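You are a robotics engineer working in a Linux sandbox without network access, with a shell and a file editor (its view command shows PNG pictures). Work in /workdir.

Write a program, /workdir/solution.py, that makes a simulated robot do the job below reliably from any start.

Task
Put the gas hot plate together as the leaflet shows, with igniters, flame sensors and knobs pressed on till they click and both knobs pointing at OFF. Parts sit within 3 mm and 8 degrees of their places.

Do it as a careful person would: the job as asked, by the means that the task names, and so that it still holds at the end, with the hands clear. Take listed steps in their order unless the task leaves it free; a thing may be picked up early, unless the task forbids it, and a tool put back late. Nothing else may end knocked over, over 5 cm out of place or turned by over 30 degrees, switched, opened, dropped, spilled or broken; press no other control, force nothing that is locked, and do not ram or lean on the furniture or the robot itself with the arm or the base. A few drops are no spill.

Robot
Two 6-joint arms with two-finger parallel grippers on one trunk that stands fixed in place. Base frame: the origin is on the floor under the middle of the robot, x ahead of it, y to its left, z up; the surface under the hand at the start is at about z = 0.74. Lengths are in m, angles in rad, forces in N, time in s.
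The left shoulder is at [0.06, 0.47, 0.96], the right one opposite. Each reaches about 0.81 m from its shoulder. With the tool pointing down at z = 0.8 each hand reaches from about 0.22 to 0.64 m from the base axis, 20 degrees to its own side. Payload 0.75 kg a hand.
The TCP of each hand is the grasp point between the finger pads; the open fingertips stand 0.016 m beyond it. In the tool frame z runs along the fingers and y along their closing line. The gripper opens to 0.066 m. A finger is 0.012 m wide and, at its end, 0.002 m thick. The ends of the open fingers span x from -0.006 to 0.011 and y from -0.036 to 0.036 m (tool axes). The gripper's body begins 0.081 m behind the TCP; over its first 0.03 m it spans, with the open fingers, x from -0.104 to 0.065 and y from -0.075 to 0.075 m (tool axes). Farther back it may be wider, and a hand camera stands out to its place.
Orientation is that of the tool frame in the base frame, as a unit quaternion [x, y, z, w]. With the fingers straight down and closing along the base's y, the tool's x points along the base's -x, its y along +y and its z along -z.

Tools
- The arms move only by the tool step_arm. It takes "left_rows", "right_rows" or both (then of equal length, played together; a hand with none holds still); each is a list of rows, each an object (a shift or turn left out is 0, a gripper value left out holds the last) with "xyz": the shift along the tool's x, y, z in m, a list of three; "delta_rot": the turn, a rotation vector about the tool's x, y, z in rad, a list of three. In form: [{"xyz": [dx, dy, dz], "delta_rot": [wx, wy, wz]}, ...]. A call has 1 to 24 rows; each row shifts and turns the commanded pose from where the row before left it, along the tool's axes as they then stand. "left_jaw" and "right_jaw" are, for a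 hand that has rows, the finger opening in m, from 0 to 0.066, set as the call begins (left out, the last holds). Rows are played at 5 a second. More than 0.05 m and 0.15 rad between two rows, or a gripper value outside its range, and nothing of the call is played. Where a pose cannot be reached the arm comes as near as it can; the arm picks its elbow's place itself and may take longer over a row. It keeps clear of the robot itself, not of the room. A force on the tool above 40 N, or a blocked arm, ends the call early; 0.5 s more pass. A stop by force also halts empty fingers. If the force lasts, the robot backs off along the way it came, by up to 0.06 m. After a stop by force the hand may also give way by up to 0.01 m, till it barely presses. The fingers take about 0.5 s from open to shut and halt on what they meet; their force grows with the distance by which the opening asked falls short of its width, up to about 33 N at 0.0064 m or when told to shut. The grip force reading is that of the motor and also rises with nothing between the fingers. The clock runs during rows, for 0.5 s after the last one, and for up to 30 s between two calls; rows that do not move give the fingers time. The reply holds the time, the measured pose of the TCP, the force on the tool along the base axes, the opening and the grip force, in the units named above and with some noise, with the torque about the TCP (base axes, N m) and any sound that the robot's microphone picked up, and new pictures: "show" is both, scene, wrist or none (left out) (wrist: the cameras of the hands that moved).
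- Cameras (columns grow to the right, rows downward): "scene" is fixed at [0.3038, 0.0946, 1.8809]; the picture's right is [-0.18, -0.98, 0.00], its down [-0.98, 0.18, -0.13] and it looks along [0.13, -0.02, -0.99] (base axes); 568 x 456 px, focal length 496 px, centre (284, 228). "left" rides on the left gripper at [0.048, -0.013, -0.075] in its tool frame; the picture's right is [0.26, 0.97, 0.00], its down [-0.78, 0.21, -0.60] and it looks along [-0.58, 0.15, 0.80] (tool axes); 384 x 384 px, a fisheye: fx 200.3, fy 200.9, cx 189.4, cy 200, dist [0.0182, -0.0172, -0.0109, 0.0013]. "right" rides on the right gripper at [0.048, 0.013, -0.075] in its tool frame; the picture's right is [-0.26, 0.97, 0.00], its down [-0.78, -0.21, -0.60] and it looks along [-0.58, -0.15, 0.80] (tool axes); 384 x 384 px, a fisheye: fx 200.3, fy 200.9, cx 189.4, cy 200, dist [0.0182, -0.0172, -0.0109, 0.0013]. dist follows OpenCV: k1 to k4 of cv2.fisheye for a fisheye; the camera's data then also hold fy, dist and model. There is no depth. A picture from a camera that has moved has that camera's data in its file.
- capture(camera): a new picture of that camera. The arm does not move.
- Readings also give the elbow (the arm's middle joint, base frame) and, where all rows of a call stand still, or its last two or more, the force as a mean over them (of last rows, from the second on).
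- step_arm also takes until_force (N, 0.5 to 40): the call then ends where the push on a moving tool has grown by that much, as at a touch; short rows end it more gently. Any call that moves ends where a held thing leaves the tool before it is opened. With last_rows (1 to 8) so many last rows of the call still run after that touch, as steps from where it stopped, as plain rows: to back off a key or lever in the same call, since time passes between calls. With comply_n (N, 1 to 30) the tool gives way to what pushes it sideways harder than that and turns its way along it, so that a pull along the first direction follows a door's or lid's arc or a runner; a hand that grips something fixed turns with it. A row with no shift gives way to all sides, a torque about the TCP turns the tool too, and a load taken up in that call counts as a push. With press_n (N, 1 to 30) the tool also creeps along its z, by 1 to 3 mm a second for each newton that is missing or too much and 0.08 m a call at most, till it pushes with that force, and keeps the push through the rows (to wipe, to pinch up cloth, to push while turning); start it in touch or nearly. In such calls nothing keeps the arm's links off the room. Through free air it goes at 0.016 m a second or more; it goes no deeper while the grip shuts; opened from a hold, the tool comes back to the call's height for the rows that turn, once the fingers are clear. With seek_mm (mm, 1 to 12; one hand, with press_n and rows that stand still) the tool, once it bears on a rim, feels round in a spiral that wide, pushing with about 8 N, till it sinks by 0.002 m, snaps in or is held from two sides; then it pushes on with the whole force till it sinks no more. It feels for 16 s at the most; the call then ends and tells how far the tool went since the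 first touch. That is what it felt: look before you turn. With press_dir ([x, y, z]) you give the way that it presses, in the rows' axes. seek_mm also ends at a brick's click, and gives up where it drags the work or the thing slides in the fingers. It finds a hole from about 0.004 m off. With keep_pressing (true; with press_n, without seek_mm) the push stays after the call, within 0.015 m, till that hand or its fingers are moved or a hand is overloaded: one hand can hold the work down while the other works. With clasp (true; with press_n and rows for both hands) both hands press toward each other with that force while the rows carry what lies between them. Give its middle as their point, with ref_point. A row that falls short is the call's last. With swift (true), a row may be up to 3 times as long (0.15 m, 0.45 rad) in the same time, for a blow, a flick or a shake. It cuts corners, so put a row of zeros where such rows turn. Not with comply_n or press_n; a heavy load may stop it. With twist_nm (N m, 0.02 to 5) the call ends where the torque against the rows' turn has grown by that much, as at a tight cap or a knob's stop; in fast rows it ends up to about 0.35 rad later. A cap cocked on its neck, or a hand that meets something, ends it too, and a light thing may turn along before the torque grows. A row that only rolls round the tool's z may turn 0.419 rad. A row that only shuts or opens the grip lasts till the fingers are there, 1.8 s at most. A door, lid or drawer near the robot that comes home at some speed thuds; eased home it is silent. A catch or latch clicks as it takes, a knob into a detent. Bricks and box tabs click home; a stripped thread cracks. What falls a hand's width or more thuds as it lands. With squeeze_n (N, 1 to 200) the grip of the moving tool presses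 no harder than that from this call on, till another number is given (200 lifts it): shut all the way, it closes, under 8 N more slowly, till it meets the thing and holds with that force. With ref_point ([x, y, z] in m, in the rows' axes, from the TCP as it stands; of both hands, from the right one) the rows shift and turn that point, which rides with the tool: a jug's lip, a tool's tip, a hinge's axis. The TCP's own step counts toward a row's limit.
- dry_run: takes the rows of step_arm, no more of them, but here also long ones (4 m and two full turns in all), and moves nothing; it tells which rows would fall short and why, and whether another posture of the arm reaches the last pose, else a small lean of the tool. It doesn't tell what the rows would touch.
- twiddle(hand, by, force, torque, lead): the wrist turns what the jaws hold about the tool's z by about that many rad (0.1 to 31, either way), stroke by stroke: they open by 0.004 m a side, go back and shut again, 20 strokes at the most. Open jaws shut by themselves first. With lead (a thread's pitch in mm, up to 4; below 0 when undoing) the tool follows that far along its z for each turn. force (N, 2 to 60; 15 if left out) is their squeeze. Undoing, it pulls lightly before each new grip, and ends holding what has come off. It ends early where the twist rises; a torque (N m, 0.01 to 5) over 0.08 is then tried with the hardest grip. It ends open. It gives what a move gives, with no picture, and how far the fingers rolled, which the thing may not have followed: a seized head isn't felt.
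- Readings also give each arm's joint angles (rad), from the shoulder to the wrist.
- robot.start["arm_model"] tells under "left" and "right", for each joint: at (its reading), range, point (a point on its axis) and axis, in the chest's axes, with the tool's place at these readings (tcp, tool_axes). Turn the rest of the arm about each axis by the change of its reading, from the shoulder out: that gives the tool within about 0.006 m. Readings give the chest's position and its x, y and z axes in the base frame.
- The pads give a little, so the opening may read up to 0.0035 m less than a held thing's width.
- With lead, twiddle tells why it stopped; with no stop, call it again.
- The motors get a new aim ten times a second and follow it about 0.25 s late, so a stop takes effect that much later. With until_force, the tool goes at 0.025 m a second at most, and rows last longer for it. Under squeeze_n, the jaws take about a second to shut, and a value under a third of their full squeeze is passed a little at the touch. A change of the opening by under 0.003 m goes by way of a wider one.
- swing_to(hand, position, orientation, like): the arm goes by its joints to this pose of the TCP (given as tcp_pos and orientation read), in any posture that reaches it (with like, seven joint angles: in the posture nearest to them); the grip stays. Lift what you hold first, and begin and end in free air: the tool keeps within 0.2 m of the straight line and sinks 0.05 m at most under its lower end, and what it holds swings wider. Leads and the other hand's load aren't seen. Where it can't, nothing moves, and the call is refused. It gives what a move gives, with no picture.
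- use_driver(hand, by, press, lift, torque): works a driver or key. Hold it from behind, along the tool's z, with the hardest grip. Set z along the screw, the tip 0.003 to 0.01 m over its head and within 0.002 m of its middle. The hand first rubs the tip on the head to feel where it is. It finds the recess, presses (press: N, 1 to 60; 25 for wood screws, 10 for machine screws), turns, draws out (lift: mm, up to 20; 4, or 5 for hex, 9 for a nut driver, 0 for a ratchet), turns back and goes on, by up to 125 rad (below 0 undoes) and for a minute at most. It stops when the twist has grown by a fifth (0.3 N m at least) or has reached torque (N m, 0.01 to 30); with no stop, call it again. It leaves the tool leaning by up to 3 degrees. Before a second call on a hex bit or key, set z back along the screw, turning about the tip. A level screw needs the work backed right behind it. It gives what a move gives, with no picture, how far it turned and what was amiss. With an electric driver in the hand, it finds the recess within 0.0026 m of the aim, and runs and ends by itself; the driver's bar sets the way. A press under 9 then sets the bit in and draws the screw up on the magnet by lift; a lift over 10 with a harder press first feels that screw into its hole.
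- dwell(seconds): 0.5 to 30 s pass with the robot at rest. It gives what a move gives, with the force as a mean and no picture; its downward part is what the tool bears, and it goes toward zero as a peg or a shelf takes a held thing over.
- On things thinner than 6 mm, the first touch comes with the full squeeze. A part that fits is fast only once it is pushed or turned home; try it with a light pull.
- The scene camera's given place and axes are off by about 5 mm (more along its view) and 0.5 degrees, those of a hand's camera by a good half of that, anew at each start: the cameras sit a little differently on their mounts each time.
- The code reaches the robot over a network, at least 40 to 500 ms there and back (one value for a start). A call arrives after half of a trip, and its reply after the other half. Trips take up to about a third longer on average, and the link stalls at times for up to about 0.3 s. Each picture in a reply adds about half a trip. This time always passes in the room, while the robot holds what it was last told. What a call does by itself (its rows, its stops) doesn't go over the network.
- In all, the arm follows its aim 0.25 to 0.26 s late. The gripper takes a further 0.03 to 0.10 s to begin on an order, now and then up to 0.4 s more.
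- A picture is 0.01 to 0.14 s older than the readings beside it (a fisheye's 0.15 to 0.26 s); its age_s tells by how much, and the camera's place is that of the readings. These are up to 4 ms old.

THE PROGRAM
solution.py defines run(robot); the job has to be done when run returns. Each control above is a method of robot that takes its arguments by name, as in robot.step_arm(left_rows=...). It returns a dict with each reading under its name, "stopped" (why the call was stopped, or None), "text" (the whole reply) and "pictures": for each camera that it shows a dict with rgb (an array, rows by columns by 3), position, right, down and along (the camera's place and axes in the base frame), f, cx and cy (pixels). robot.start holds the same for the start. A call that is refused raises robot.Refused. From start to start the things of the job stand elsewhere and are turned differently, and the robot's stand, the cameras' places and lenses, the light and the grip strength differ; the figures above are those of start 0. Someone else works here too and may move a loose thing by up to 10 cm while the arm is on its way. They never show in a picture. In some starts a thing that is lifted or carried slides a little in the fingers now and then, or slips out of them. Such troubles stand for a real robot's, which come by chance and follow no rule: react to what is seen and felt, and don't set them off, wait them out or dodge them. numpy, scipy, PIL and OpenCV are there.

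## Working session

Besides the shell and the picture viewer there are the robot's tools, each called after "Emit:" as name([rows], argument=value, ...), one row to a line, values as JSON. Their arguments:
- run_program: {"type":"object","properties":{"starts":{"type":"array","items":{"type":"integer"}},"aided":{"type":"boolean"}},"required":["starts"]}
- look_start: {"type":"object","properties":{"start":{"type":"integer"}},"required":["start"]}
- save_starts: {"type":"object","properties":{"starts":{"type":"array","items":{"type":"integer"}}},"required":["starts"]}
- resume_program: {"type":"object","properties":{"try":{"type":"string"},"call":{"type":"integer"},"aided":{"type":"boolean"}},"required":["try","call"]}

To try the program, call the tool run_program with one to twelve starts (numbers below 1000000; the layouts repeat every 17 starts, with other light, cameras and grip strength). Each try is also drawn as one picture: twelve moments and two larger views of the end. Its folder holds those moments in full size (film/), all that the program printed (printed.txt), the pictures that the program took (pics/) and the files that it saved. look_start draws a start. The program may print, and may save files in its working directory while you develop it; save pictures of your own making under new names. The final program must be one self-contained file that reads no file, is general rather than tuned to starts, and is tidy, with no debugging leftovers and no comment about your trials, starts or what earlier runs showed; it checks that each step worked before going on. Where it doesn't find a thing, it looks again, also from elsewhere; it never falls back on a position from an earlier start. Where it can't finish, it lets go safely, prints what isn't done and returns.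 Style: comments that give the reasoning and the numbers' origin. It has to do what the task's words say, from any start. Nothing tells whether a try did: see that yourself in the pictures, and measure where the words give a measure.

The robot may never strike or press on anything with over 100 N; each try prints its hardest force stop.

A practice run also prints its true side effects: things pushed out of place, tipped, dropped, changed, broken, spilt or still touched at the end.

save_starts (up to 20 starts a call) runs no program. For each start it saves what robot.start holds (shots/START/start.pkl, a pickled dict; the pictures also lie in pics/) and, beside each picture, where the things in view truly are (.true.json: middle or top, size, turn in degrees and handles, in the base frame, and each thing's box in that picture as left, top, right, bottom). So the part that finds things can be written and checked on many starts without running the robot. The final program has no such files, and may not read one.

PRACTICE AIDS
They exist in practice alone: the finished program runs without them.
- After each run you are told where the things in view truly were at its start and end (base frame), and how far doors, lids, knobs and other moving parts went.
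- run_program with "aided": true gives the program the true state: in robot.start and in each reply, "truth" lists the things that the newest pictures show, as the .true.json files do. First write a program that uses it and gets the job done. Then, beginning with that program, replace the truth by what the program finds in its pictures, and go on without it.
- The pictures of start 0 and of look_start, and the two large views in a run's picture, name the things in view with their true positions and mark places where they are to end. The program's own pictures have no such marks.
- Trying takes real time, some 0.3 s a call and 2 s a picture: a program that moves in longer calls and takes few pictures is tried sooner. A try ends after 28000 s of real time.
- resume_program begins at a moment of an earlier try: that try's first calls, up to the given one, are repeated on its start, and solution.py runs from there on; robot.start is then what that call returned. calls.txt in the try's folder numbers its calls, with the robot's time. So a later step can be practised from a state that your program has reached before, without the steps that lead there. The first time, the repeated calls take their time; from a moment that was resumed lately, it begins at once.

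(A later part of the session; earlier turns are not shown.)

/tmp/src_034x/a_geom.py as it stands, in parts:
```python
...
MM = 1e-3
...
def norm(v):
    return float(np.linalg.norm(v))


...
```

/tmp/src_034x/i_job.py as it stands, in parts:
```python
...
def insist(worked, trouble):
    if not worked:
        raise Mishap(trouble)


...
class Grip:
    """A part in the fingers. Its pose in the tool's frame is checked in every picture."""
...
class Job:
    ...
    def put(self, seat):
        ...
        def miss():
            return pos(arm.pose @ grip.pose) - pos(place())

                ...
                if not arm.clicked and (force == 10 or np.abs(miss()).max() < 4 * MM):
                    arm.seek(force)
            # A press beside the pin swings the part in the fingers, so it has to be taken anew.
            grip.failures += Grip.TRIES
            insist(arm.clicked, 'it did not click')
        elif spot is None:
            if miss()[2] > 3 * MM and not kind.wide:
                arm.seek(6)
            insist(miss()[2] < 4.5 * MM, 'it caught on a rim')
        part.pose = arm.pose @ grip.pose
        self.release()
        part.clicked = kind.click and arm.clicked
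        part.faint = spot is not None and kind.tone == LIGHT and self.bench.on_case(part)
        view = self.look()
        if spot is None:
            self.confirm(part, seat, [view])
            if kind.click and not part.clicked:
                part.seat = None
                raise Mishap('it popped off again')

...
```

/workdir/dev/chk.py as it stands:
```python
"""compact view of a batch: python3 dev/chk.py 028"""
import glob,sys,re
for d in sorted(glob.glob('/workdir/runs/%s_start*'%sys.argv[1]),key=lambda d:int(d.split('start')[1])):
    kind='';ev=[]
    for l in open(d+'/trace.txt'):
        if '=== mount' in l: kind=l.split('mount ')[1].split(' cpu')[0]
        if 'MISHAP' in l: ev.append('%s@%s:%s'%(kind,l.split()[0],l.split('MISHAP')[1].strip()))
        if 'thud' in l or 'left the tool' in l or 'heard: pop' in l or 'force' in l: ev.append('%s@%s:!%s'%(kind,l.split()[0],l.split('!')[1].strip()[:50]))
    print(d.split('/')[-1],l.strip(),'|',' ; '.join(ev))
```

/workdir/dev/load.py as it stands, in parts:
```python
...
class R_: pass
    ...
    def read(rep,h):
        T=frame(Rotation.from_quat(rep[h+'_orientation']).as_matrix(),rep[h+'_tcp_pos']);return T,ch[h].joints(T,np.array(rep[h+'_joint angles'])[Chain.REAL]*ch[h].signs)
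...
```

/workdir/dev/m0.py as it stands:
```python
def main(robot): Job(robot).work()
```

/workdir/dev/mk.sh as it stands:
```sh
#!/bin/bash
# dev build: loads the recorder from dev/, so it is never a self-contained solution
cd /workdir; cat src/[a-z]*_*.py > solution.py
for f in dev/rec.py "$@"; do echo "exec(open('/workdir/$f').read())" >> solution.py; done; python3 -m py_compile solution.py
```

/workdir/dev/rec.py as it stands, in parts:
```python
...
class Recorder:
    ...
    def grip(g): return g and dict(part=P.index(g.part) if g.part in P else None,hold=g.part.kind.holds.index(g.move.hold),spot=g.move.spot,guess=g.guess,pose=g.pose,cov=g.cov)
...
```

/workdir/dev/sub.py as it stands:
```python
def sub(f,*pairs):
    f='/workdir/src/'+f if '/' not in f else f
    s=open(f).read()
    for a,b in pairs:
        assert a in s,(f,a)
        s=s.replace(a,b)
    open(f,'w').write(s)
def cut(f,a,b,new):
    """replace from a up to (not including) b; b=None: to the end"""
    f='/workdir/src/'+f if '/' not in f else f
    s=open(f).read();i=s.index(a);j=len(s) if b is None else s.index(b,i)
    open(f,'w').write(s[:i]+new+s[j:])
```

Emit:
run_program(starts=[139,140,141,142,143,144,145,146,147,148,149,150])

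```text
start 139: the program ran to its end; ended at 803 s after 378 calls; force stops 0; side effects: none; picture: runs/035_start139/film.png
truly, at the start (base frame, m): chrome drip ring middle [0.36, 0.29, 0.759], turned -90.0 degrees; large burner head middle [0.354, 0.155, 0.764], turned 77.0 degrees; large burner cap middle [0.34, -0.068, 0.759], turned -90.0 degrees; iron grate middle [0.576, 0.326, 0.779], turned 107.0 degrees; chrome drip ring middle [0.36, -0.27, 0.759], turned -90.0 degrees; small burner head middle [0.465, -0.35, 0.764], turned -84.0 degrees; small burner cap middle [0.276, 0.037, 0.755], turned -101.0 degrees; iron grate middle [0.61, -0.333, 0.779], turned -151.0 degrees; white igniter middle [0.346, 0.073, 0.766], turned 11.0 degrees; copper flame sensor middle [0.438, 0.396, 0.766], turned -123.0 degrees; burner knob middle [0.336, 0.399, 0.763], turned -72.0 degrees; white igniter middle [0.297, -0.011, 0.766], turned -164.0 degrees; copper flame sensor middle [0.403, -0.397, 0.766], turned -149.0 degrees; burner knob middle [0.288, -0.373, 0.763], turned -74.0 degrees; hot plate case middle [0.505, 0.01, 0.791], turned -90.0 degrees; hot plate job board middle [0.45, 0.01, 0.748], turned -90.0 degrees
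truly, at the end (base frame, m): chrome drip ring middle [0.516, 0.106, 0.821], turned -78.0 degrees; large burner head middle [0.517, 0.104, 0.832], turned 46.0 degrees; large burner cap middle [0.517, 0.104, 0.845], turned -91.0 degrees; iron grate middle [0.517, 0.105, 0.841], turned 89.0 degrees; chrome drip ring middle [0.517, -0.086, 0.821], turned -143.0 degrees; small burner head middle [0.518, -0.085, 0.832], turned -53.0 degrees; small burner cap middle [0.518, -0.085, 0.845], turned 104.0 degrees; iron grate middle [0.516, -0.086, 0.841], turned -90.0 degrees; white igniter middle [0.483, 0.105, 0.833], turned 26.0 degrees; copper flame sensor middle [0.551, 0.105, 0.834], turned 162.0 degrees; burner knob middle [0.434, 0.04, 0.828], turned -91.0 degrees; white igniter middle [0.487, -0.085, 0.833], turned 152.0 degrees; burner knob middle [0.434, -0.02, 0.828], turned -90.0 degrees
The hot plate is put together.

start 140: the program ran to its end; ended at 768 s after 343 calls; force stops 0; side effects: none; picture: runs/035_start140/film.png
truly, at the start (base frame, m): chrome drip ring middle [0.36, 0.29, 0.759], turned -90.0 degrees; large burner head middle [0.34, 0.17, 0.764], turned -90.0 degrees; large burner cap middle [0.34, -0.068, 0.759], turned -90.0 degrees; iron grate middle [0.586, 0.347, 0.779], turned -150.0 degrees; chrome drip ring middle [0.411, -0.258, 0.759], turned 179.0 degrees; small burner head middle [0.41, -0.367, 0.764], turned -4.0 degrees; small burner cap middle [0.286, 0.045, 0.759], turned -46.0 degrees; iron grate middle [0.61, -0.296, 0.779], turned 163.0 degrees; white igniter middle [0.355, 0.091, 0.766], turned 162.0 degrees; burner knob middle [0.397, 0.395, 0.763], turned 144.0 degrees; white igniter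 middle [0.38, 0.003, 0.766], turned 73.0 degrees; copper flame sensor middle [0.496, -0.404, 0.766], turned 28.0 degrees; burner knob middle [0.289, -0.383, 0.763], turned -106.0 degrees; hot plate case middle [0.505, 0.01, 0.791], turned -90.0 degrees; hot plate job board middle [0.45, 0.01, 0.748], turned -90.0 degrees
truly, at the end (base frame, m): chrome drip ring middle [0.517, 0.106, 0.821], turned -74.0 degrees; large burner head middle [0.517, 0.105, 0.832], turned -105.0 degrees; large burner cap middle [0.517, 0.104, 0.845], turned -91.0 degrees; iron grate middle [0.517, 0.105, 0.841], turned 179.0 degrees; chrome drip ring middle [0.515, -0.086, 0.821], turned -150.0 degrees; small burner head middle [0.517, -0.085, 0.832], turned 71.0 degrees; small burner cap middle [0.518, -0.085, 0.845], turned -79.0 degrees; iron grate middle [0.517, -0.086, 0.841], turned -180.0 degrees; white igniter middle [0.483, 0.105, 0.833], turned 163.0 degrees; burner knob middle [0.434, 0.04, 0.828], turned -89.0 degrees; white igniter middle [0.487, -0.085, 0.833], turned 92.0 degrees; burner knob middle [0.434, -0.02, 0.828], turned -90.0 degrees
The hot plate is put together.

start 141: the program ran to its end; ended at 901 s after 379 calls; force stops 0; side effects: none; picture: runs/035_start141/film.png
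truly, at the start (base frame, m): chrome drip ring middle [0.383, 0.364, 0.759], turned -176.0 degrees; large burner head middle [0.371, 0.156, 0.764], turned 96.0 degrees; large burner cap middle [0.342, -0.03, 0.759], turned -122.0 degrees; iron grate middle [0.601, 0.386, 0.779], turned -84.0 degrees; chrome drip ring middle [0.364, -0.161, 0.759], turned -2.0 degrees; small burner head middle [0.425, -0.409, 0.752], turned 7.0 degrees; small burner cap middle [0.34, 0.068, 0.759], turned -76.0 degrees; iron grate middle [0.634, -0.297, 0.779], turned -14.0 degrees; white igniter middle [0.422, 0.113, 0.766], turned 141.0 degrees; copper flame sensor middle [0.47, 0.444, 0.766], turned 154.0 degrees; burner knob middle [0.357, 0.466, 0.763], turned -13.0 degrees; white igniter middle [0.385, 0.038, 0.766], turned -90.0 degrees; copper flame sensor middle [0.495, -0.305, 0.766], turned 81.0 degrees; burner knob middle [0.339, -0.328, 0.763], turned 148.0 degrees; hot plate job board middle [0.5, 0.06, 0.748], turned -90.0 degrees; hot plate case middle [0.555, 0.06, 0.791], turned -90.0 degrees
truly, at the end (base frame, m): chrome drip ring middle [0.565, 0.156, 0.821], turned 135.0 degrees; large burner head middle [0.566, 0.155, 0.832], turned 80.0 degrees; large burner cap middle [0.566, 0.155, 0.845], turned -75.0 degrees; iron grate middle [0.567, 0.155, 0.841], turned -91.0 degrees; chrome drip ring middle [0.567, -0.034, 0.821], turned -78.0 degrees; small burner head middle [0.567, -0.035, 0.832], turned -35.0 degrees; small burner cap middle [0.566, -0.035, 0.845], turned -122.0 degrees; iron grate middle [0.567, -0.035, 0.841], turned 1.0 degrees; white igniter middle [0.533, 0.155, 0.833], turned 112.0 degrees; burner knob middle [0.484, 0.09, 0.828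], turned -91.0 degrees; white igniter middle [0.537, -0.035, 0.833], turned -151.0 degrees; burner knob middle [0.484, 0.03, 0.828], turned -90.0 degrees
igniter: it slid off the pin
drip ring: the fingers met something
knob: it is not where it was
The hot plate is put together.

start 142: the program ran to its end; ended at 933 s after 383 calls; force stops 0; side effects: none; picture: runs/035_start142/film.png
truly, at the start (base frame, m): chrome drip ring middle [0.41, 0.34, 0.759], turned -90.0 degrees; large burner head middle [0.323, 0.227, 0.758], turned 172.0 degrees; large burner cap middle [0.39, -0.018, 0.759], turned -90.0 degrees; iron grate middle [0.61, 0.362, 0.779], turned 75.0 degrees; chrome drip ring middle [0.41, -0.22, 0.759], turned -90.0 degrees; small burner head middle [0.39, -0.1, 0.764], turned -90.0 degrees; small burner cap middle [0.416, 0.223, 0.759], turned -115.0 degrees; iron grate middle [0.58, -0.226, 0.779], turned -90.0 degrees; white igniter middle [0.343, 0.073, 0.766], turned 46.0 degrees; burner knob middle [0.388, 0.456, 0.763], turned 167.0 degrees; white igniter middle [0.405, 0.056, 0.766], turned -41.0 degrees; burner knob middle [0.323, -0.361, 0.759], turned 172.0 degrees; hot plate job board middle [0.5, 0.06, 0.748], turned -90.0 degrees; hot plate case middle [0.555, 0.06, 0.791], turned -90.0 degrees
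truly, at the end (base frame, m): chrome drip ring middle [0.566, 0.155, 0.821], turned -62.0 degrees; large burner head middle [0.567, 0.155, 0.832], turned -38.0 degrees; large burner cap middle [0.567, 0.156, 0.845], turned -75.0 degrees; iron grate middle [0.567, 0.155, 0.841], turned 0.0 degrees; chrome drip ring middle [0.566, -0.036, 0.821], turned -149.0 degrees; small burner head middle [0.567, -0.034, 0.832], turned -46.0 degrees; small burner cap middle [0.567, -0.034, 0.845], turned -175.0 degrees; iron grate middle [0.567, -0.035, 0.841], turned -89.0 degrees; white igniter middle [0.533, 0.155, 0.833], turned 74.0 degrees; burner knob middle [0.484, 0.09, 0.828], turned -91.0 degrees; white igniter middle [0.537, -0.035, 0.833], turned -70.0 degrees; burner knob middle [0.484, 0.03, 0.828], turned -91.0 degrees
knob: the case is not where it was
The hot plate is put together.

start 143: the program ran to its end; ended at 827 s after 391 calls; force stops 0; side effects: none; picture: runs/035_start143/film.png
truly, at the start (base frame, m): chrome drip ring middle [0.36, 0.29, 0.759], turned -90.0 degrees; large burner head middle [0.34, 0.17, 0.764], turned -90.0 degrees; large burner cap middle [0.351, -0.05, 0.759], turned 168.0 degrees; iron grate middle [0.597, 0.359, 0.779], turned 115.0 degrees; chrome drip ring middle [0.345, -0.271, 0.759], turned -107.0 degrees; small burner head middle [0.368, -0.145, 0.764], turned 37.0 degrees; small burner cap middle [0.276, 0.094, 0.755], turned 106.0 degrees; iron grate middle [0.601, -0.279, 0.779], turned 84.0 degrees; white igniter middle [0.269, -0.002, 0.754], turned 121.0 degrees; copper flame sensor middle [0.433, 0.397, 0.766], turned -25.0 degrees; burner knob middle [0.382, 0.39, 0.763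], turned 116.0 degrees; white igniter middle [0.27, -0.054, 0.745], turned 91.0 degrees; copper flame sensor middle [0.453, -0.311, 0.766], turned -76.0 degrees; burner knob middle [0.404, -0.41, 0.763], turned -70.0 degrees; hot plate case middle [0.505, 0.01, 0.791], turned -90.0 degrees; hot plate job board middle [0.45, 0.01, 0.748], turned -90.0 degrees
truly, at the end (base frame, m): chrome drip ring middle [0.518, 0.104, 0.821], turned -120.0 degrees; large burner head middle [0.517, 0.105, 0.832], turned -91.0 degrees; large burner cap middle [0.516, 0.105, 0.845], turned 169.0 degrees; iron grate middle [0.518, 0.104, 0.841], turned 90.0 degrees; chrome drip ring middle [0.517, -0.085, 0.821], turned -136.0 degrees; small burner head middle [0.517, -0.084, 0.832], turned 69.0 degrees; small burner cap middle [0.516, -0.084, 0.845], turned -119.0 degrees; iron grate middle [0.518, -0.086, 0.841], turned 90.0 degrees; white igniter middle [0.483, 0.105, 0.833], turned 106.0 degrees; burner knob middle [0.434, 0.04, 0.828], turned -89.0 degrees; white igniter middle [0.487, -0.085, 0.833], turned 30.0 degrees; burner knob middle [0.434, -0.02, 0.828], turned -87.0 degrees
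The hot plate is put together.

start 144: the program ran to its end; ended at 802 s after 356 calls; force stops 0; side effects: none; picture: runs/035_start144/film.png
truly, at the start (base frame, m): chrome drip ring middle [0.36, 0.34, 0.759], turned -90.0 degrees; large burner head middle [0.308, 0.204, 0.764], turned -40.0 degrees; large burner cap middle [0.34, -0.018, 0.759], turned -90.0 degrees; iron grate middle [0.546, 0.38, 0.779], turned 93.0 degrees; chrome drip ring middle [0.36, -0.22, 0.759], turned -90.0 degrees; small burner head middle [0.34, -0.1, 0.764], turned -90.0 degrees; small burner cap middle [0.276, 0.069, 0.755], turned 151.0 degrees; iron grate middle [0.53, -0.226, 0.779], turned -90.0 degrees; white igniter middle [0.27, 0.144, 0.745], turned 86.0 degrees; copper flame sensor middle [0.434, 0.441, 0.766], turned 58.0 degrees; burner knob middle [0.312, 0.449, 0.763], turned -89.0 degrees; white igniter middle [0.272, 0.005, 0.754], turned 111.0 degrees; copper flame sensor middle [0.5, -0.352, 0.766], turned 37.0 degrees; burner knob middle [0.405, -0.34, 0.763], turned 48.0 degrees; hot plate case middle [0.505, 0.06, 0.791], turned -90.0 degrees; hot plate job board middle [0.45, 0.06, 0.748], turned -90.0 degrees
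truly, at the end (base frame, m): chrome drip ring middle [0.517, 0.156, 0.821], turned -117.0 degrees; large burner head middle [0.516, 0.155, 0.832], turned -84.0 degrees; large burner cap middle [0.516, 0.155, 0.845], turned -75.0 degrees; iron grate middle [0.517, 0.154, 0.841], turned 89.0 degrees; chrome drip ring middle [0.516, -0.037, 0.821], turned -168.0 degrees; small burner head middle [0.517, -0.035, 0.832], turned -61.0 degrees; small burner cap middle [0.517, -0.036, 0.845], turned -68.0 degrees; iron grate middle [0.516, -0.036, 0.841], turned -90.0 degrees; white igniter middle [0.483, 0.155, 0.833], turned -109.0 degrees; copper flame sensor middle [0.551, 0.155, 0.834], turned 59.0 degrees; burner knob middle [0.434, 0.09, 0.828], turned -89.0 degrees; white igniter middle [0.487, -0.035, 0.833], turned -39.0 degrees; copper flame sensor middle [0.547, -0.035, 0.834], turned -8.0 degrees; burner knob middle [0.434, 0.03, 0.828], turned -92.0 degrees
large head: it is not where it was
The hot plate is put together.

start 145: the program ran to its end; ended at 874 s after 426 calls; force stops 0; side effects: none; picture: runs/035_start145/film.png
truly, at the start (base frame, m): chrome drip ring middle [0.364, 0.237, 0.759], turned 168.0 degrees; large burner head middle [0.39, 0.12, 0.764], turned -90.0 degrees; large burner cap middle [0.593, -0.277, 0.759], turned 57.0 degrees; iron grate middle [0.58, 0.246, 0.779], turned -90.0 degrees; chrome drip ring middle [0.41, -0.32, 0.759], turned -90.0 degrees; small burner head middle [0.42, -0.132, 0.764], turned -97.0 degrees; small burner cap middle [0.39, 0.038, 0.759], turned -90.0 degrees; iron grate middle [0.624, -0.429, 0.777], turned 79.0 degrees; burner knob middle [0.346, 0.349,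 0.763], turned -1.0 degrees; copper flame sensor middle [0.515, -0.484, 0.754], turned -80.0 degrees; burner knob middle [0.324, -0.479, 0.751], turned 16.0 degrees; hot plate job board middle [0.5, -0.04, 0.748], turned -90.0 degrees; hot plate case middle [0.555, -0.04, 0.791], turned -90.0 degrees
truly, at the end (base frame, m): chrome drip ring middle [0.567, 0.056, 0.821], turned -143.0 degrees; large burner head middle [0.567, 0.055, 0.832], turned -136.0 degrees; large burner cap middle [0.567, 0.055, 0.845], turned -33.0 degrees; iron grate middle [0.567, 0.056, 0.841], turned -90.0 degrees; chrome drip ring middle [0.567, -0.135, 0.821], turned -148.0 degrees; small burner head middle [0.566, -0.135, 0.832], turned -85.0 degrees; small burner cap middle [0.566, -0.135, 0.845], turned -105.0 degrees; iron grate middle [0.567, -0.134, 0.841], turned 90.0 degrees; white igniter middle [0.533, 0.055, 0.833], turned -130.0 degrees; burner knob middle [0.484, -0.01, 0.828], turned -88.0 degrees; white igniter middle [0.537, -0.135, 0.833], turned 103.0 degrees; copper flame sensor middle [0.597, -0.135, 0.834], turned -125.0 degrees; burner knob middle [0.484, -0.07, 0.828], turned -88.0 degrees
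drip ring: it does not sit right
The hot plate is put together.

start 146: the program ran to its end; ended at 979 s after 412 calls; force stops 0; side effects: none; picture: runs/035_start146/film.png
truly, at the start (base frame, m): chrome drip ring middle [0.436, 0.299, 0.759], turned -98.0 degrees; large burner head middle [0.39, 0.17, 0.764], turned -90.0 degrees; large burner cap middle [0.409, -0.023, 0.759], turned -174.0 degrees; iron grate middle [0.645, 0.368, 0.779], turned 134.0 degrees; chrome drip ring middle [0.41, -0.27, 0.759], turned -90.0 degrees; small burner head middle [0.499, -0.449, 0.752], turned -6.0 degrees; small burner cap middle [0.351, 0.071, 0.759], turned 176.0 degrees; iron grate middle [0.649, -0.344, 0.779], turned 47.0 degrees; white igniter middle [0.318, -0.053, 0.745], turned -90.0 degrees; copper flame sensor middle [0.467, 0.426, 0.766], turned 135.0 degrees; burner knob middle [0.365, 0.42, 0.763], turned 27.0 degrees; white igniter middle [0.339, -0.109, 0.766], turned -72.0 degrees; copper flame sensor middle [0.445, -0.352, 0.766], turned 77.0 degrees; burner knob middle [0.326, -0.414, 0.759], turned 30.0 degrees; hot plate job board middle [0.5, 0.01, 0.748], turned -90.0 degrees; hot plate case middle [0.555, 0.01, 0.791], turned -90.0 degrees
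truly, at the end (base frame, m): chrome drip ring middle [0.567, 0.105, 0.821], turned -145.0 degrees; large burner head middle [0.566, 0.105, 0.832], turned -121.0 degrees; large burner cap middle [0.566, 0.105, 0.845], turned 170.0 degrees; iron grate middle [0.567, 0.105, 0.841], turned 89.0 degrees; chrome drip ring middle [0.566, -0.085, 0.821], turned -11.0 degrees; small burner cap middle [0.566, -0.085, 0.845], turned 177.0 degrees; iron grate middle [0.566, -0.085, 0.841], turned 90.0 degrees; white igniter middle [0.533, 0.105, 0.833], turned -26.0 degrees; burner knob middle [0.484, 0.04, 0.828], turned -91.0 degrees; burner knob middle [0.484, -0.02, 0.828], turned -89.0 degrees
igniter: no hold reaches it
igniter: it did not click
small cap: it has moved
The hot plate is put together.

start 147: the program ran to its end; ended at 728 s after 367 calls; force stops 0; side effects: none; picture: runs/035_start147/film.png
truly, at the start (base frame, m): chrome drip ring middle [0.36, 0.24, 0.759], turned -90.0 degrees; large burner head middle [0.293, 0.116, 0.764], turned -54.0 degrees; large burner cap middle [0.29, -0.196, 0.759], turned -104.0 degrees; iron grate middle [0.586, 0.298, 0.779], turned 162.0 degrees; chrome drip ring middle [0.36, -0.32, 0.759], turned -90.0 degrees; small burner head middle [0.368, -0.186, 0.764], turned -170.0 degrees; small burner cap middle [0.34, 0.038, 0.759], turned -90.0 degrees; iron grate middle [0.56, -0.382, 0.779], turned -64.0 degrees; white igniter middle [0.384, 0.065, 0.766], turned 56.0 degrees; copper flame sensor middle [0.462, 0.364, 0.766], turned -96.0 degrees; burner knob middle [0.35, 0.355, 0.763], turned -115.0 degrees; white igniter middle [0.354, -0.04, 0.766], turned 96.0 degrees; copper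 flame sensor middle [0.416, -0.405, 0.766], turned -100.0 degrees; burner knob middle [0.329, -0.457, 0.763], turned -110.0 degrees; hot plate case middle [0.505, -0.04, 0.791], turned -90.0 degrees; hot plate job board middle [0.45, -0.04, 0.748], turned -90.0 degrees
truly, at the end (base frame, m): chrome drip ring middle [0.516, 0.056, 0.821], turned -162.0 degrees; large burner head middle [0.517, 0.054, 0.832], turned -8.0 degrees; large burner cap middle [0.517, 0.054, 0.845], turned 31.0 degrees; iron grate middle [0.517, 0.054, 0.841], turned 89.0 degrees; chrome drip ring middle [0.517, -0.135, 0.821], turned -48.0 degrees; small burner head middle [0.516, -0.135, 0.832], turned -158.0 degrees; small burner cap middle [0.516, -0.135, 0.845], turned -106.0 degrees; iron grate middle [0.517, -0.135, 0.841], turned 0.0 degrees; white igniter middle [0.483, 0.055, 0.833], turned 26.0 degrees; burner knob middle [0.434, -0.01, 0.828], turned -90.0 degrees; white igniter middle [0.487, -0.135, 0.833], turned 80.0 degrees; copper flame sensor middle [0.547, -0.135, 0.834], turned -68.0 degrees; burner knob middle [0.434, -0.07, 0.828], turned -88.0 degrees
knob: it slid off the pin
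The hot plate is put together.

start 148: the program ran to its end; ended at 866 s after 416 calls; force stops 0; side effects: none; picture: runs/035_start148/film.png
truly, at the start (base frame, m): chrome drip ring middle [0.33, 0.344, 0.759], turned 75.0 degrees; large burner head middle [0.293, 0.209, 0.764], turned 153.0 degrees; large burner cap middle [0.306, 0.003, 0.759], turned -179.0 degrees; iron grate middle [0.554, 0.339, 0.779], turned -91.0 degrees; chrome drip ring middle [0.36, -0.22, 0.759], turned -90.0 degrees; small burner head middle [0.34, -0.1, 0.764], turned -90.0 degrees; small burner cap middle [0.34, 0.138, 0.759], turned -90.0 degrees; iron grate middle [0.55, -0.232, 0.779], turned -171.0 degrees; white igniter middle [0.38, 0.123, 0.766], turned -89.0 degrees; copper flame sensor middle [0.454, 0.37, 0.766], turned 34.0 degrees; burner knob middle [0.303, 0.475, 0.763], turned -33.0 degrees; white igniter middle [0.369, 0.032, 0.766], turned -120.0 degrees; copper flame sensor middle [0.401, -0.36, 0.766], turned 41.0 degrees; burner knob middle [0.357, -0.36, 0.763], turned -151.0 degrees; hot plate case middle [0.505, 0.06, 0.791], turned -90.0 degrees; hot plate job board middle [0.45, 0.06, 0.748], turned -90.0 degrees
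truly, at the end (base frame, m): chrome drip ring middle [0.516, 0.155, 0.821], turned 101.0 degrees; large burner head middle [0.516, 0.155, 0.832], turned 169.0 degrees; large burner cap middle [0.516, 0.155, 0.845], turned -154.0 degrees; iron grate middle [0.518, 0.155, 0.841], turned -90.0 degrees; chrome drip ring middle [0.516, -0.036, 0.821], turned -25.0 degrees; small burner head middle [0.516, -0.035, 0.832], turned -59.0 degrees; small burner cap middle [0.516, -0.036, 0.845], turned -104.0 degrees; iron grate middle [0.517, -0.038, 0.841], turned -180.0 degrees; white igniter middle [0.483, 0.155, 0.833], turned -120.0 degrees; copper flame sensor middle [0.551, 0.155, 0.834], turned 19.0 degrees; burner knob middle [0.434, 0.09, 0.828], turned -90.0 degrees; white igniter middle [0.487, -0.035, 0.833], turned -119.0 degrees; copper flame sensor middle [0.547, -0.035, 0.834], turned 131.0 degrees; burner knob middle [0.434, 0.03, 0.828], turned -90.0 degrees
drip ring: the fingers missed it
drip ring: it is not where it was
knob: it slid off the pin
The hot plate is put together.

start 149: the program ran to its end; ended at 865 s after 377 calls; force stops 0; side effects: none; picture: runs/035_start149/film.png
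truly, at the start (base frame, m): chrome drip ring middle [0.46, 0.29, 0.759], turned -90.0 degrees; large burner head middle [0.394, 0.16, 0.764], turned 5.0 degrees; large burner cap middle [0.44, -0.068, 0.759], turned -90.0 degrees; iron grate middle [0.651, 0.332, 0.779], turned 8.0 degrees; chrome drip ring middle [0.46, -0.27, 0.759], turned -90.0 degrees; small burner head middle [0.401, -0.133, 0.764], turned 94.0 degrees; small burner cap middle [0.44, 0.088, 0.759], turned -90.0 degrees; iron grate middle [0.68, -0.345, 0.779], turned 5.0 degrees; white igniter middle [0.397, 0.106, 0.766], turned 81.0 degrees; copper flame sensor middle [0.469, 0.406, 0.766], turned -31.0 degrees; burner knob middle [0.375, 0.396, 0.759], turned -75.0 degrees; white igniter middle [0.39, 0.0, 0.766], turned -46.0 degrees; copper flame sensor middle [0.453, -0.406, 0.766], turned -9.0 degrees; burner knob middle [0.409, -0.386, 0.763], turned -29.0 degrees; hot plate job board middle [0.55, 0.01, 0.748], turned -90.0 degrees; hot plate case middle [0.605, 0.01, 0.791], turned -90.0 degrees
truly, at the end (base frame, m): chrome drip ring middle [0.616, 0.105, 0.821], turned -30.0 degrees; large burner head middle [0.616, 0.105, 0.832], turned -26.0 degrees; large burner cap middle [0.616, 0.105, 0.845], turned -74.0 degrees; iron grate middle [0.617, 0.106, 0.841], turned 0.0 degrees; chrome drip ring middle [0.616, -0.086, 0.821], turned -165.0 degrees; small burner cap middle [0.616, -0.085, 0.845], turned -105.0 degrees; iron grate middle [0.617, -0.085, 0.841], turned 0.0 degrees; white igniter middle [0.583, 0.105, 0.833], turned 125.0 degrees; burner knob middle [0.534, 0.04, 0.828], turned -91.0 degrees; burner knob middle [0.534, -0.02, 0.828], turned -90.0 degrees
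drip ring: the fingers missed it
drip ring: it is not where it was
The hot plate is put together.

start 150: the program ran to its end; ended at 804 s after 387 calls; force stops 0; side effects: none; picture: runs/035_start150/film.png
truly, at the start (base frame, m): chrome drip ring middle [0.36, 0.29, 0.759], turned -90.0 degrees; large burner head middle [0.358, 0.106, 0.764], turned 5.0 degrees; large burner cap middle [0.34, -0.068, 0.759], turned -90.0 degrees; iron grate middle [0.585, 0.372, 0.779], turned -80.0 degrees; chrome drip ring middle [0.36, -0.27, 0.759], turned -90.0 degrees; small burner head middle [0.321, -0.138, 0.764], turned 47.0 degrees; small burner cap middle [0.314, 0.033, 0.759], turned -162.0 degrees; iron grate middle [0.582, -0.319, 0.779], turned -163.0 degrees; white igniter middle [0.363, 0.025, 0.766], turned -48.0 degrees; copper flame sensor middle [0.449, 0.341, 0.766], turned -73.0 degrees; burner knob middle [0.276, 0.421, 0.76], turned 38.0 degrees; white igniter middle [0.275, -0.083, 0.754], turned -8.0 degrees; copper flame sensor middle [0.417, -0.4, 0.766], turned -64.0 degrees; burner knob middle [0.282, -0.421, 0.759], turned 106.0 degrees; hot plate case middle [0.505, 0.01, 0.791], turned -90.0 degrees; hot plate job board middle [0.45, 0.01, 0.748], turned -90.0 degrees
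truly, at the end (base frame, m): chrome drip ring middle [0.517, 0.105, 0.821], turned -121.0 degrees; large burner head middle [0.517, 0.105, 0.832], turned -24.0 degrees; large burner cap middle [0.517, 0.106, 0.845], turned -76.0 degrees; iron grate middle [0.518, 0.105, 0.841], turned -90.0 degrees; chrome drip ring middle [0.516, -0.086, 0.821], turned -123.0 degrees; small burner head middle [0.516, -0.085, 0.832], turned 28.0 degrees; small burner cap middle [0.516, -0.085, 0.845], turned 169.0 degrees; iron grate middle [0.517, -0.085, 0.841], turned -90.0 degrees; white igniter middle [0.483, 0.105, 0.833], turned -63.0 degrees; burner knob middle [0.434, 0.04, 0.828], turned -93.0 degrees; white igniter middle [0.487, -0.085, 0.833], turned 7.0 degrees; burner knob middle [0.434, -0.02, 0.828], turned -92.0 degrees
large cap: it is not where it was
knob: it slid off the pin
knob: it slid off the pin
The hot plate is put together.
```

```bash
cd /workdir; python3 dev/chk.py 035; cat dev/rec.py; grep -n -i "grate" runs/035_start148/trace.txt | tail -30; ls runs/035_start148
```

```text
035_start139 378 end cpu 90 | 
035_start140 343 end cpu 93 | 
035_start141 379 end cpu 101 | igniter 95@39:it slid off the pin ; drip ring 95@129:the fingers met something ; knob 30@318:it is not where it was
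035_start142 383 end cpu 90 | knob -30@356:the case is not where it was
035_start143 391 end cpu 91 | 
035_start144 356 end cpu 90 | large head 95@185:it is not where it was
035_start145 426 end cpu 107 | drip ring -95@172:it does not sit right
035_start146 412 end cpu 98 | igniter 95@20:no hold reaches it ; igniter 95@54:it did not click ; small cap -95@291:it has moved
035_start147 367 end cpu 87 | knob -30@348:it slid off the pin
035_start148 416 end cpu 98 | drip ring 95@121:the fingers missed it ; drip ring 95@125:it is not where it was ; knob -30@366:it slid off the pin
035_start149 377 end cpu 96 | drip ring 95@114:the fingers missed it ; drip ring 95@119:it is not where it was
035_start150 387 end cpu 88 | large cap 95@218:it is not where it was ; knob -30@358:it slid off the pin ; knob -30@365:it slid off the pin
import pickle,time,sys,traceback,io,os
np.set_printoptions(precision=1, suppress=True, linewidth=220)
class Recorder:
    def __init__(s,robot): s.r=robot;s.start=robot.start;s.Refused=robot.Refused;s.log=[];s.notes=[];s.out=open('trace.txt','w');s.job=None
    def __getattr__(s,name):
        def call(**kw):
            reply=getattr(s.r,name)(**kw);d=dict(reply)
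            d['pictures']={k:{**p,'rgb':None} for k,p in reply.get('pictures',{}).items()}
            s.log.append((name,kw,d,''))
            e=extra(reply)
            if e: s.say('  !',*[x[:110] for x in e])
            return reply
        return call
    def say(s,*a): print(len(s.log),*a,file=s.out,flush=True)
    def save(s): pickle.dump(({**s.start,'pictures':{}},s.log,s.notes),open('log.pkl','wb'))
def extra(r): return [l for l in r['text'].split('\n') if not l.startswith(('clock','left_','right_','chest','left joints','right joints','taken','stops so far'))]
KINDS={k.name:k for k in LEAFLET_ORDER}
def mmdeg(x): return np.r_[x[:3]*1e3,x[3:]/DEG]
def tilt_of(hold): return np.arctan2(hold.pose[:2,2]@unit(hold.pose[:2,1]@[[0,-1],[1,0]]),-hold.pose[2,2])/DEG
def state(job):
    rig=job.rig;P=job.bench.parts
    def grip(g): return g and dict(part=P.index(g.part) if g.part in P else None,hold=g.part.kind.holds.index(g.move.hold),spot=g.move.spot,guess=g.guess,pose=g.pose,cov=g.cov)
    return dict(surveys=job.surveys,state=rig.state.copy(),cov=rig.cov.copy(),arm=job.arm and job.arm.side,parts=[(p.kind.name,p.pose,p.seat) for p in P],
        arms={h:dict(aim=a.aim,way=a.way,learned=a.learned.copy(),nominal_mount=a.nominal_mount,adrift=a.adrift,seen_at=a.seen_at,grip=grip(a.grip)) for h,a in rig.arms.items()})
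def restore(job,s):
    rig=job.rig;job.surveys=s.get('surveys',1);rig.state[:]=s['state'];rig.cov[:]=s['cov'];job.arm=s['arm'] and rig.arms[s['arm']];job.bench.parts[:]=[]
    for name,pose,seat in s['parts']:
        p=Part(KINDS[name],pose);p.seat=None if seat is None else min(p.kind.seats,key=lambda t:norm(t-seat));p.clicked=p.kind.click and seat is not None;job.bench.parts.append(p)
    for h,a in rig.arms.items():
        d=dict(s['arms'][h]);g=d.pop('grip');a.__dict__.update(d);a.grip=None
        if g and g['part'] is not None:
            p=job.bench.parts[g['part']];a.grip=Grip(p,Move(0,a,p.kind.holds[g['hold']],None,g['spot']),g['guess']);a.grip.pose=g['pose'];a.grip.cov=g['cov']
def wrap_method(cls,name,after=None,before=None):
    f=getattr(cls,name)
    def g(self,*a,**k):
        if before: before(self,*a,**k)
        r=f(self,*a,**k)
        if after: after(self,r,*a,**k)
        return r
    setattr(cls,name,g)
def instrument(rec):
    say=rec.say;Q=[]
    wrap_method(Rig,'observe',lambda s,r,*a,**k:Q.append('%.2f'%F[-1].quality if r else '-'))
    wrap_method(Job,'locate',lambda j,r,v:say('locate',r,*Q[-2:],j.rig.state[58:]*1e3))
    def looked(job,v):
        a=job.arm;g=a.grip;i=[i for i,l in enumerate(rec.log) if l[2]['text']==a.reply['text']][-1]+1
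        rec.notes.append(('look',i,a.side,v.pose,state(job)));t=''
        if g:
            s=min(g.part.kind.seats,key=lambda s:norm(pos(job.rig.case@s)-pos(g.part.pose)));S=job.rig.case@s if g.move.spot is None else g.move.spot
            d=between(g.move.hold.pose@shift(PAD),inv(g.pose)@shift(PAD))
            t=f"grip {mmdeg(between(EYE,shift(-PAD)@g.pose@g.move.hold.pose@shift(PAD)))} n{len(g.views)} q{g.fit(g.views[-1:],g.pose,spread(.01,.01)).settle((1.5,)).quality:.2f} w{a.jaw*1e3:.1f}"
            if norm(pos(S)-pos(a.pose@g.pose))<.07: t+=f" miss {mmdeg(between(EYE,inv(S)@turned_like(g.part.kind,a.pose@g.pose,S)))}"
        say(f'  look@{i}',*Q[-2:],t);Q.clear()
    wrap_method(Job,'look',looked)
    def spotted(b,f,kind,views,point,but=None):
        if but: say('  spot',kind.name,'q%.2f m%.0f'%(f.quality,f.merit),'lean %.0f'%(lean_of(f.pose)/DEG),mmdeg(between(but.pose,turned_like(kind,f.pose,but.pose))))
    wrap_method(Bench,'spot',spotted)
    wrap_method(Bench,'find',lambda b,r,*a,**k:say('found',' '.join(f"{p.kind.name[-6:]}{np.rint(at(inv(b.rig.board),p.middle)*1e3).astype(int)}{lean_of(p.pose)/DEG:.0f}" for p in b.parts if p.seat is None)))
    wrap_method(Planner,'route',lambda s,m,*a:say('route',s.part.kind.name,m.arm and m.arm.side,m.hold and 'tilt %.0f'%tilt_of(m.hold),'%.1f'%m.cost,'' if m.spot is None else at(inv(s.rig.board),pos(m.spot))*1e3,'' if m.arm is None else 'q '+str(m.arm.joints_for(m.tool))))
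    n=[0]
    def eased(a,r,goal,*_,**k): say('  ease',len(rec.log)-n[0],r,between(goal,a.pose)[:3]*1e3)
    wrap_method(Arm,'ease',eased,lambda *a,**k:n.__setitem__(0,len(rec.log)))
    wrap_method(Arm,'travel',lambda a,r,goal,*_,**k:say('  travel',a.side,r,between(goal,a.pose)[:3]*1e3))
    def missed(a): g=a.grip;return g and min((pos(a.pose@g.pose)-pos(rec.job.rig.case@s) for s in g.part.kind.seats),key=norm)*1e3
    wrap_method(Job,'__init__',lambda j,*a:setattr(rec,'job',j))
    wrap_method(Arm,'land',lambda a,r,goal,*_,**k:say('  land',r,between(goal,a.pose)[:3]*1e3))
    wrap_method(Arm,'seek',lambda a,r,f:say('  seek',f,missed(a)))
    for m in ('survey','circle','overlook','inspect'): wrap_method(Job,m,None,lambda j,*a,m=m:say(m.upper(),*a))
    F=[]
    wrap_method(Fit,'settle',lambda f,r,*a,**k:(F.append(f),len(F)>5 and F.pop(0)))
    def inspected(job,f,part,*a,**k):
        f=(int(f[0]),int(f[1]),' '.join('%.2f'%x.quality for x in F[-(part.kind is KNOB)-2+part.clicked:]))
        S=job.rig.case@min(part.kind.seats,key=lambda s:norm(pos(job.rig.case@s)-pos(part.pose)))
        say('  judge',part.kind.name,*f,mmdeg(between(EYE,inv(S)@turned_like(part.kind,part.pose,S))))
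    wrap_method(Job,'judge',inspected)
    def mounting(job,kind,seat):
        if job.bench.seated(seat): return
        say('=== mount',kind.name,'%.0f'%(seat[1,3]*1e3),'cpu %.0f'%time.process_time(),'clock',job.arm.reply['clock'] if job.arm else '');rec.notes.append(('mount',len(rec.log),state(job)));rec.save()
    wrap_method(Job,'mount',None,mounting)
    init=Mishap.__init__
    def noted(s,*a): say('  MISHAP',*a);init(s,*a)
    Mishap.__init__=noted
def run(robot):
    rec=Recorder(robot);instrument(rec)
    try: main(rec)
    except Exception: traceback.print_exc(file=sys.stdout)
    rec.say('end cpu %.0f'%time.process_time());rec.save()
31:20 found e head[-158  148   13]4 l head[-111 -162   12]0 p ring[ -90 -282    8]1 p ring[-120  284    9]2 grate[ 100 -292   28]0 grate[104 278  27]1 ll cap[-110   76    9]3 knob[ -94 -420   12]0 knob[-148  416   11]0 ge cap[-145  -58   10]0 gniter[-70  61  15]0 gniter[-82 -29  15]0 sensor[  4 310  15]0 sensor[ -47 -422   14]0
131:130 found e head[-158  148   13]4 l head[-111 -162   12]0 p ring[ -90 -282    8]1 grate[ 100 -292   28]0 grate[104 278  27]1 ll cap[-110   76    9]3 knob[ -94 -420   12]0 knob[-148  416   11]0 ge cap[-145  -58   10]0 p ring[-61 291  10]1
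242:272 === mount grate 95 cpu 79 clock 583.0
243:272 route grate left tilt 10 0.1  q [-0.2  0.6  1.6 -0.2  0.8  0.7]
247:276   spot grate q0.66 m78 lean 0 [-0.4  0.   1.6 -0.6  0.  -0.1]
258:291   judge grate 1 1 0.70 0.70 [ 1.1 -0.2  0.   0.  -0.2 -0.1]
259:291 === mount grate -95 cpu 82 clock 620.8
260:291 route grate right tilt 20 0.1  q [ 0.3  0.6  1.6  0.4  0.7 -0.8]
264:295   spot grate q0.80 m165 lean 0 [ 0.4  0.4 -0.6  0.6 -0.2 -0.2]
277:317   judge grate 1 1 0.75 0.76 [ 0.8 -1.7 -0.5  0.2 -0.4  0.1]
349:410   judge grate 1 1 0.73 0.70 [ 0.9  1.1  0.4 -0.1 -0.4  0.6]
357:415   judge grate 1 1 0.74 0.75 [ 1.1 -2.2 -0.2  0.1 -0.3  0.2]
calls.txt
film
film.png
log.pkl
pics
printed.txt
solution.py
trace.txt
```

```bash
cd /workdir; sed -n 259,278p runs/035_start148/trace.txt; python3 - <<'E'
import glob,re,numpy as np
rows=[]
for f in sorted(glob.glob('runs/03[1-5]_start*/trace.txt')):
    L=open(f).read().split('\n')
    insp=[i for i,l in enumerate(L) if 'INSPECT' in l]
    if not insp: continue
    first=[l for l in L[:insp[0]] if 'judge grate' in l]
    last=[l for l in L[insp[-1]:] if 'judge grate' in l]
    g=lambda l: np.array(l[l.index('[')+1:l.index(']')].split(),float)[:2]
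    rows.append((f.split('/')[1],[g(l) for l in first],[g(l) for l in last]))
a=np.array([x for r in rows for x in r[2]]);n=np.hypot(*a.T)
print(len(n),np.percentile(n,[50,75,90,95,100]),a.mean(0),a.std(0))
for r in rows:
    if max(np.hypot(*x) for x in r[2])>1.7 or len(r[1])>2: print(r[0],[x.tolist() for x in r[1]],'|',[x.tolist() for x in r[2]])
E
```

```text
291 === mount grate -95 cpu 82 clock 620.8
291 route grate right tilt 20 0.1  q [ 0.3  0.6  1.6  0.4  0.7 -0.8]
292   travel left True [0.4 1.9 1. ]
295   travel right True [-0.5  0.1  2.1]
295   look@295 0.99 0.85 
295   spot grate q0.80 m165 lean 0 [ 0.4  0.4 -0.6  0.6 -0.2 -0.2]
298   ease 3 True [ 0.1 -0.5 -0.1]
298   look@298 - 0.85 
299   ease 1 True [ 0.  -0.7  0.4]
301   look@301 0.84 0.84 grip [-0.6  0.  -0.2  0.1 -0.1  0.3] n1 q0.78 w5.7
302   travel right True [-2.1  0.1 -3.3]
302   look@302 0.78 0.85 grip [-0.5  0.1 -0.3  0.1 -0.1  0.2] n2 q0.81 w5.7 miss [-2.5 -0.6 30.2 -0.5  0.5 -0.2]
307   ease 5 True [-1.5 -1.8 -5.7]
307   look@307 0.78 0.86 grip [-0.6  0.1 -0.3  0.1 -0.1  0.2] n3 q0.77 w5.7 miss [-2.  -2.2 10.7 -0.5  0.5 -0.3]
311   ease 4 True [ 0.3  0.1 -0.1]
311   look@311 0.77 0.88 grip [-0.5  0.1 -0.3  0.  -0.2  0.2] n4 q0.79 w5.7 miss [ 0.   0.  16.7 -0.1  0.3 -0.1]
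315   ease 4 True [ 0.5 -1.6 -0.1]
317   look@317 0.77 0.88 
317   judge grate 1 1 0.75 0.76 [ 0.8 -1.7 -0.5  0.2 -0.4  0.1]
317 === mount knob 30 cpu 87 clock 667.7
88 [1.03679683 1.3        1.67658647 1.87509308 2.45967478] [0.67386364 0.02272727] [0.56316765 0.71298465]
032_start110 [[1.1, -1.2], [1.5, -0.1]] | [[1.2, -0.8], [1.8, -0.5]]
032_start119 [[0.6, -0.6], [1.2, 0.3]] | [[0.9, -0.2], [1.7, -0.3]]
033_start123 [[0.2, 0.9], [-0.0, 1.0]] | [[0.3, 2.4], [0.0, 0.3]]
033_start125 [[-0.3, 0.7], [-0.0, 0.1]] | [[-0.2, 2.0], [-0.0, -0.2]]
033_start127 [[1.6, -0.5], [0.8, 1.4]] | [[1.7, 0.8], [1.3, 1.0]]
034_start136 [[1.5, -0.8], [-0.0, 0.4]] | [[1.8, -0.2], [0.5, -0.4]]
035_start143 [[0.6, -1.3], [1.2, -0.7]] | [[0.7, -0.6], [1.4, -1.2]]
035_start148 [[1.1, -0.2], [0.8, -1.7]] | [[0.9, 1.1], [1.1, -2.2]]
035_start150 [[1.6, 0.0], [0.3, 0.5]] | [[1.9, 0.6], [0.5, -0.1]]
```

```bash
cd /workdir; python3 - <<'E'
import glob,re,numpy as np
g=lambda l: np.array(l[l.index('[')+1:l.index(']')].split(),float)
for name in ('grate','drip ring'):
  R=[]
  for f in sorted(glob.glob('runs/03[1-5]_start*/trace.txt')):
    L=open(f).read().split('\n')
    for i,l in enumerate(L):
        if 'judge '+name in l and 'ease' in L[i-2]:
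            R.append((f.split('/')[1],int(L[i-2].split()[2]),g(L[i-2]),g(l)[:3]))
  e=np.array([r[2] for r in R]);j=np.array([r[3] for r in R]);n=np.hypot(*e[:,:2].T)
  print(name,len(R),np.percentile(n,[50,75,90,95,100]),np.corrcoef(e[:,0],j[:,0])[0,1],np.corrcoef(e[:,1],j[:,1])[0,1])
  for r in R:
    if np.hypot(*r[2][:2])>1.0: print('  ',*r)
E
sed -n 311,317p runs/035_start148/calls.txt | cut -c1-200; python3 - <<'E'
import pickle
s,log,notes=pickle.load(open('/workdir/runs/035_start148/log.pkl','rb'))
for i in range(309,317):
    n,kw,d,_=log[i];print(i+1,n,d['right_tcp_pos'],d['right_wrist_force'],d['right_joint angles'])
E
```

```text
grate 95 [0.58309519 0.70710678 1.00299254 1.28839335 2.78567766] 0.8802523891815416 0.8528916562084166
   031_start115 4 [2.  0.2 3.5] [ 2.4  0.3 -0.6]
   031_start115 4 [ 1.6  1.3 -1. ] [ 1.9  1.3 -0.6]
   031_start115 4 [2.6 1.  3.3] [ 2.7  1.3 -0.4]
   031_start115 4 [1.4 0.4 2.4] [ 1.8  0.6 -0.2]
   032_start120 4 [ 0.7 -0.8  0.6] [ 1.  -0.8 -0.1]
   034_start131 4 [ 0.5 -0.9  1.4] [ 0.8 -1.2  0.2]
   034_start136 4 [ 1.  -0.1 -1.2] [ 1.5 -0.8 -0.2]
   035_start143 4 [ 0.2 -1.2 -0.1] [ 0.6 -1.3  0.2]
   035_start148 4 [ 0.5 -1.6 -0.1] [ 0.8 -1.7 -0.5]
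   035_start150 4 [ 1.   0.6 -0.3] [1.6 0.  0.2]
drip ring 97 [0.53851648 0.72111026 1.02359762 1.30832816 2.33452351] 0.39172440773561684 0.40279017301058023
   031_start108 5 [ 1.  -1.5  2.6] [ 3.  -1.7  0.1]
   031_start113 5 [ 0.6 -1.2  1.5] [ 0.3 -0.7  0.2]
   032_start110 4 [ 1.3 -0.   0.4] [ 2.  -0.6 -0.1]
   033_start129 4 [ 0.8 -1.2  1.7] [ 3.8 -1.7  0.3]
   034_start132 5 [ 1.1 -0.6  1.5] [ 2.  -2.2  0. ]
   034_start134 4 [ 1.6 -1.7  2.6] [ 0.8 -0.7 -0. ]
   034_start135 4 [0.6 0.9 1. ] [0.6 1.2 0.2]
   035_start140 4 [-1.1 -0.5  1.1] [-1.1 -0.1  0.2]
   035_start143 4 [ 1.1 -1.3  1.6] [ 1.2 -1.3  0.4]
   035_start145 2 [ 1.3 -0.   1. ] [ 3.1  1.9 -0. ]
311 658.2 s step_arm
312 660.4 s step_arm
313 661.7 s step_arm
314 663.0 s step_arm
315 664.3 s step_arm
316 665.6 s step_arm
317 667.7 s step_arm
310 step_arm [0.4907, -0.0676, 0.8938] [2.2, 2.4, 0.4] [0.73, 0.675, 0.0, 1.148, 0.079, 0.99, -0.052]
311 step_arm [0.4906, -0.0678, 0.8934] [1.6, 1.3, -1.1] [0.73, 0.675, 0.0, 1.148, 0.079, 0.99, -0.052]
312 step_arm [0.4911, -0.0678, 0.8811] [1.4, 2.2, -0.1] [0.73, 0.684, 0.0, 1.176, 0.079, 0.944, -0.056]
313 step_arm [0.4909, -0.0684, 0.8792] [0.7, 1.2, -0.9] [0.73, 0.684, 0.0, 1.182, 0.079, 0.939, -0.058]
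314 step_arm [0.4915, -0.0693, 0.8774] [0.4, 0.0, -0.2] [0.73, 0.686, 0.0, 1.187, 0.068, 0.932, -0.054]
315 step_arm [0.4909, -0.0696, 0.8774] [-5.6, -6.0, -3.0] [0.73, 0.688, 0.0, 1.182, 0.068, 0.942, -0.052]
316 step_arm [0.4908, -0.0686, 0.8782] [-5.7, -4.2, -0.7] [0.73, 0.688, 0.0, 1.18, 0.072, 0.942, -0.059]
317 step_arm [0.4907, -0.0668, 0.9184] [-0.5, 0.7, -3.5] [0.73, 0.644, 0.0, 1.124, 0.077, 1.028, -0.063]
```

```bash
cd /workdir; python3 - <<'E'
import sys; sys.path.insert(0,'dev')
from sub import sub
sub('src/i_job.py',("""            insist(miss()[2] < 4.5 * MM, 'it caught on a rim')
""","""            insist(miss()[2] < 4.5 * MM, 'it caught on a rim')
            # One that has play stays where it is let go, and a new try is cheaper now than later.
            centred = norm(miss()[:2]) < 1.2 * MM or grip.failures >= Grip.TRIES
            insist(centred or not kind.wide, 'it came down off centre')
"""))
E
grep -n -A12 "elif spot is None" src/i_job.py; dev/mk.sh dev/m0.py; awk 'length>120' src/*
```

```text
308:        elif spot is None:
309-            if miss()[2] > 3 * MM and not kind.wide:
310-                arm.seek(6)
311-            insist(miss()[2] < 4.5 * MM, 'it caught on a rim')
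312-            # One that has play stays where it is let go, and a new try is cheaper now than later.
313-            centred = norm(miss()[:2]) < 1.2 * MM or grip.failures >= Grip.TRIES
314-            insist(centred or not kind.wide, 'it came down off centre')
315-        part.pose = arm.pose @ grip.pose
316-        self.release()
317-        part.clicked = kind.click and arm.clicked
318-        part.faint = spot is not None and kind.tone == LIGHT and self.bench.on_case(part)
319-        view = self.look()
320-        if spot is None:
```

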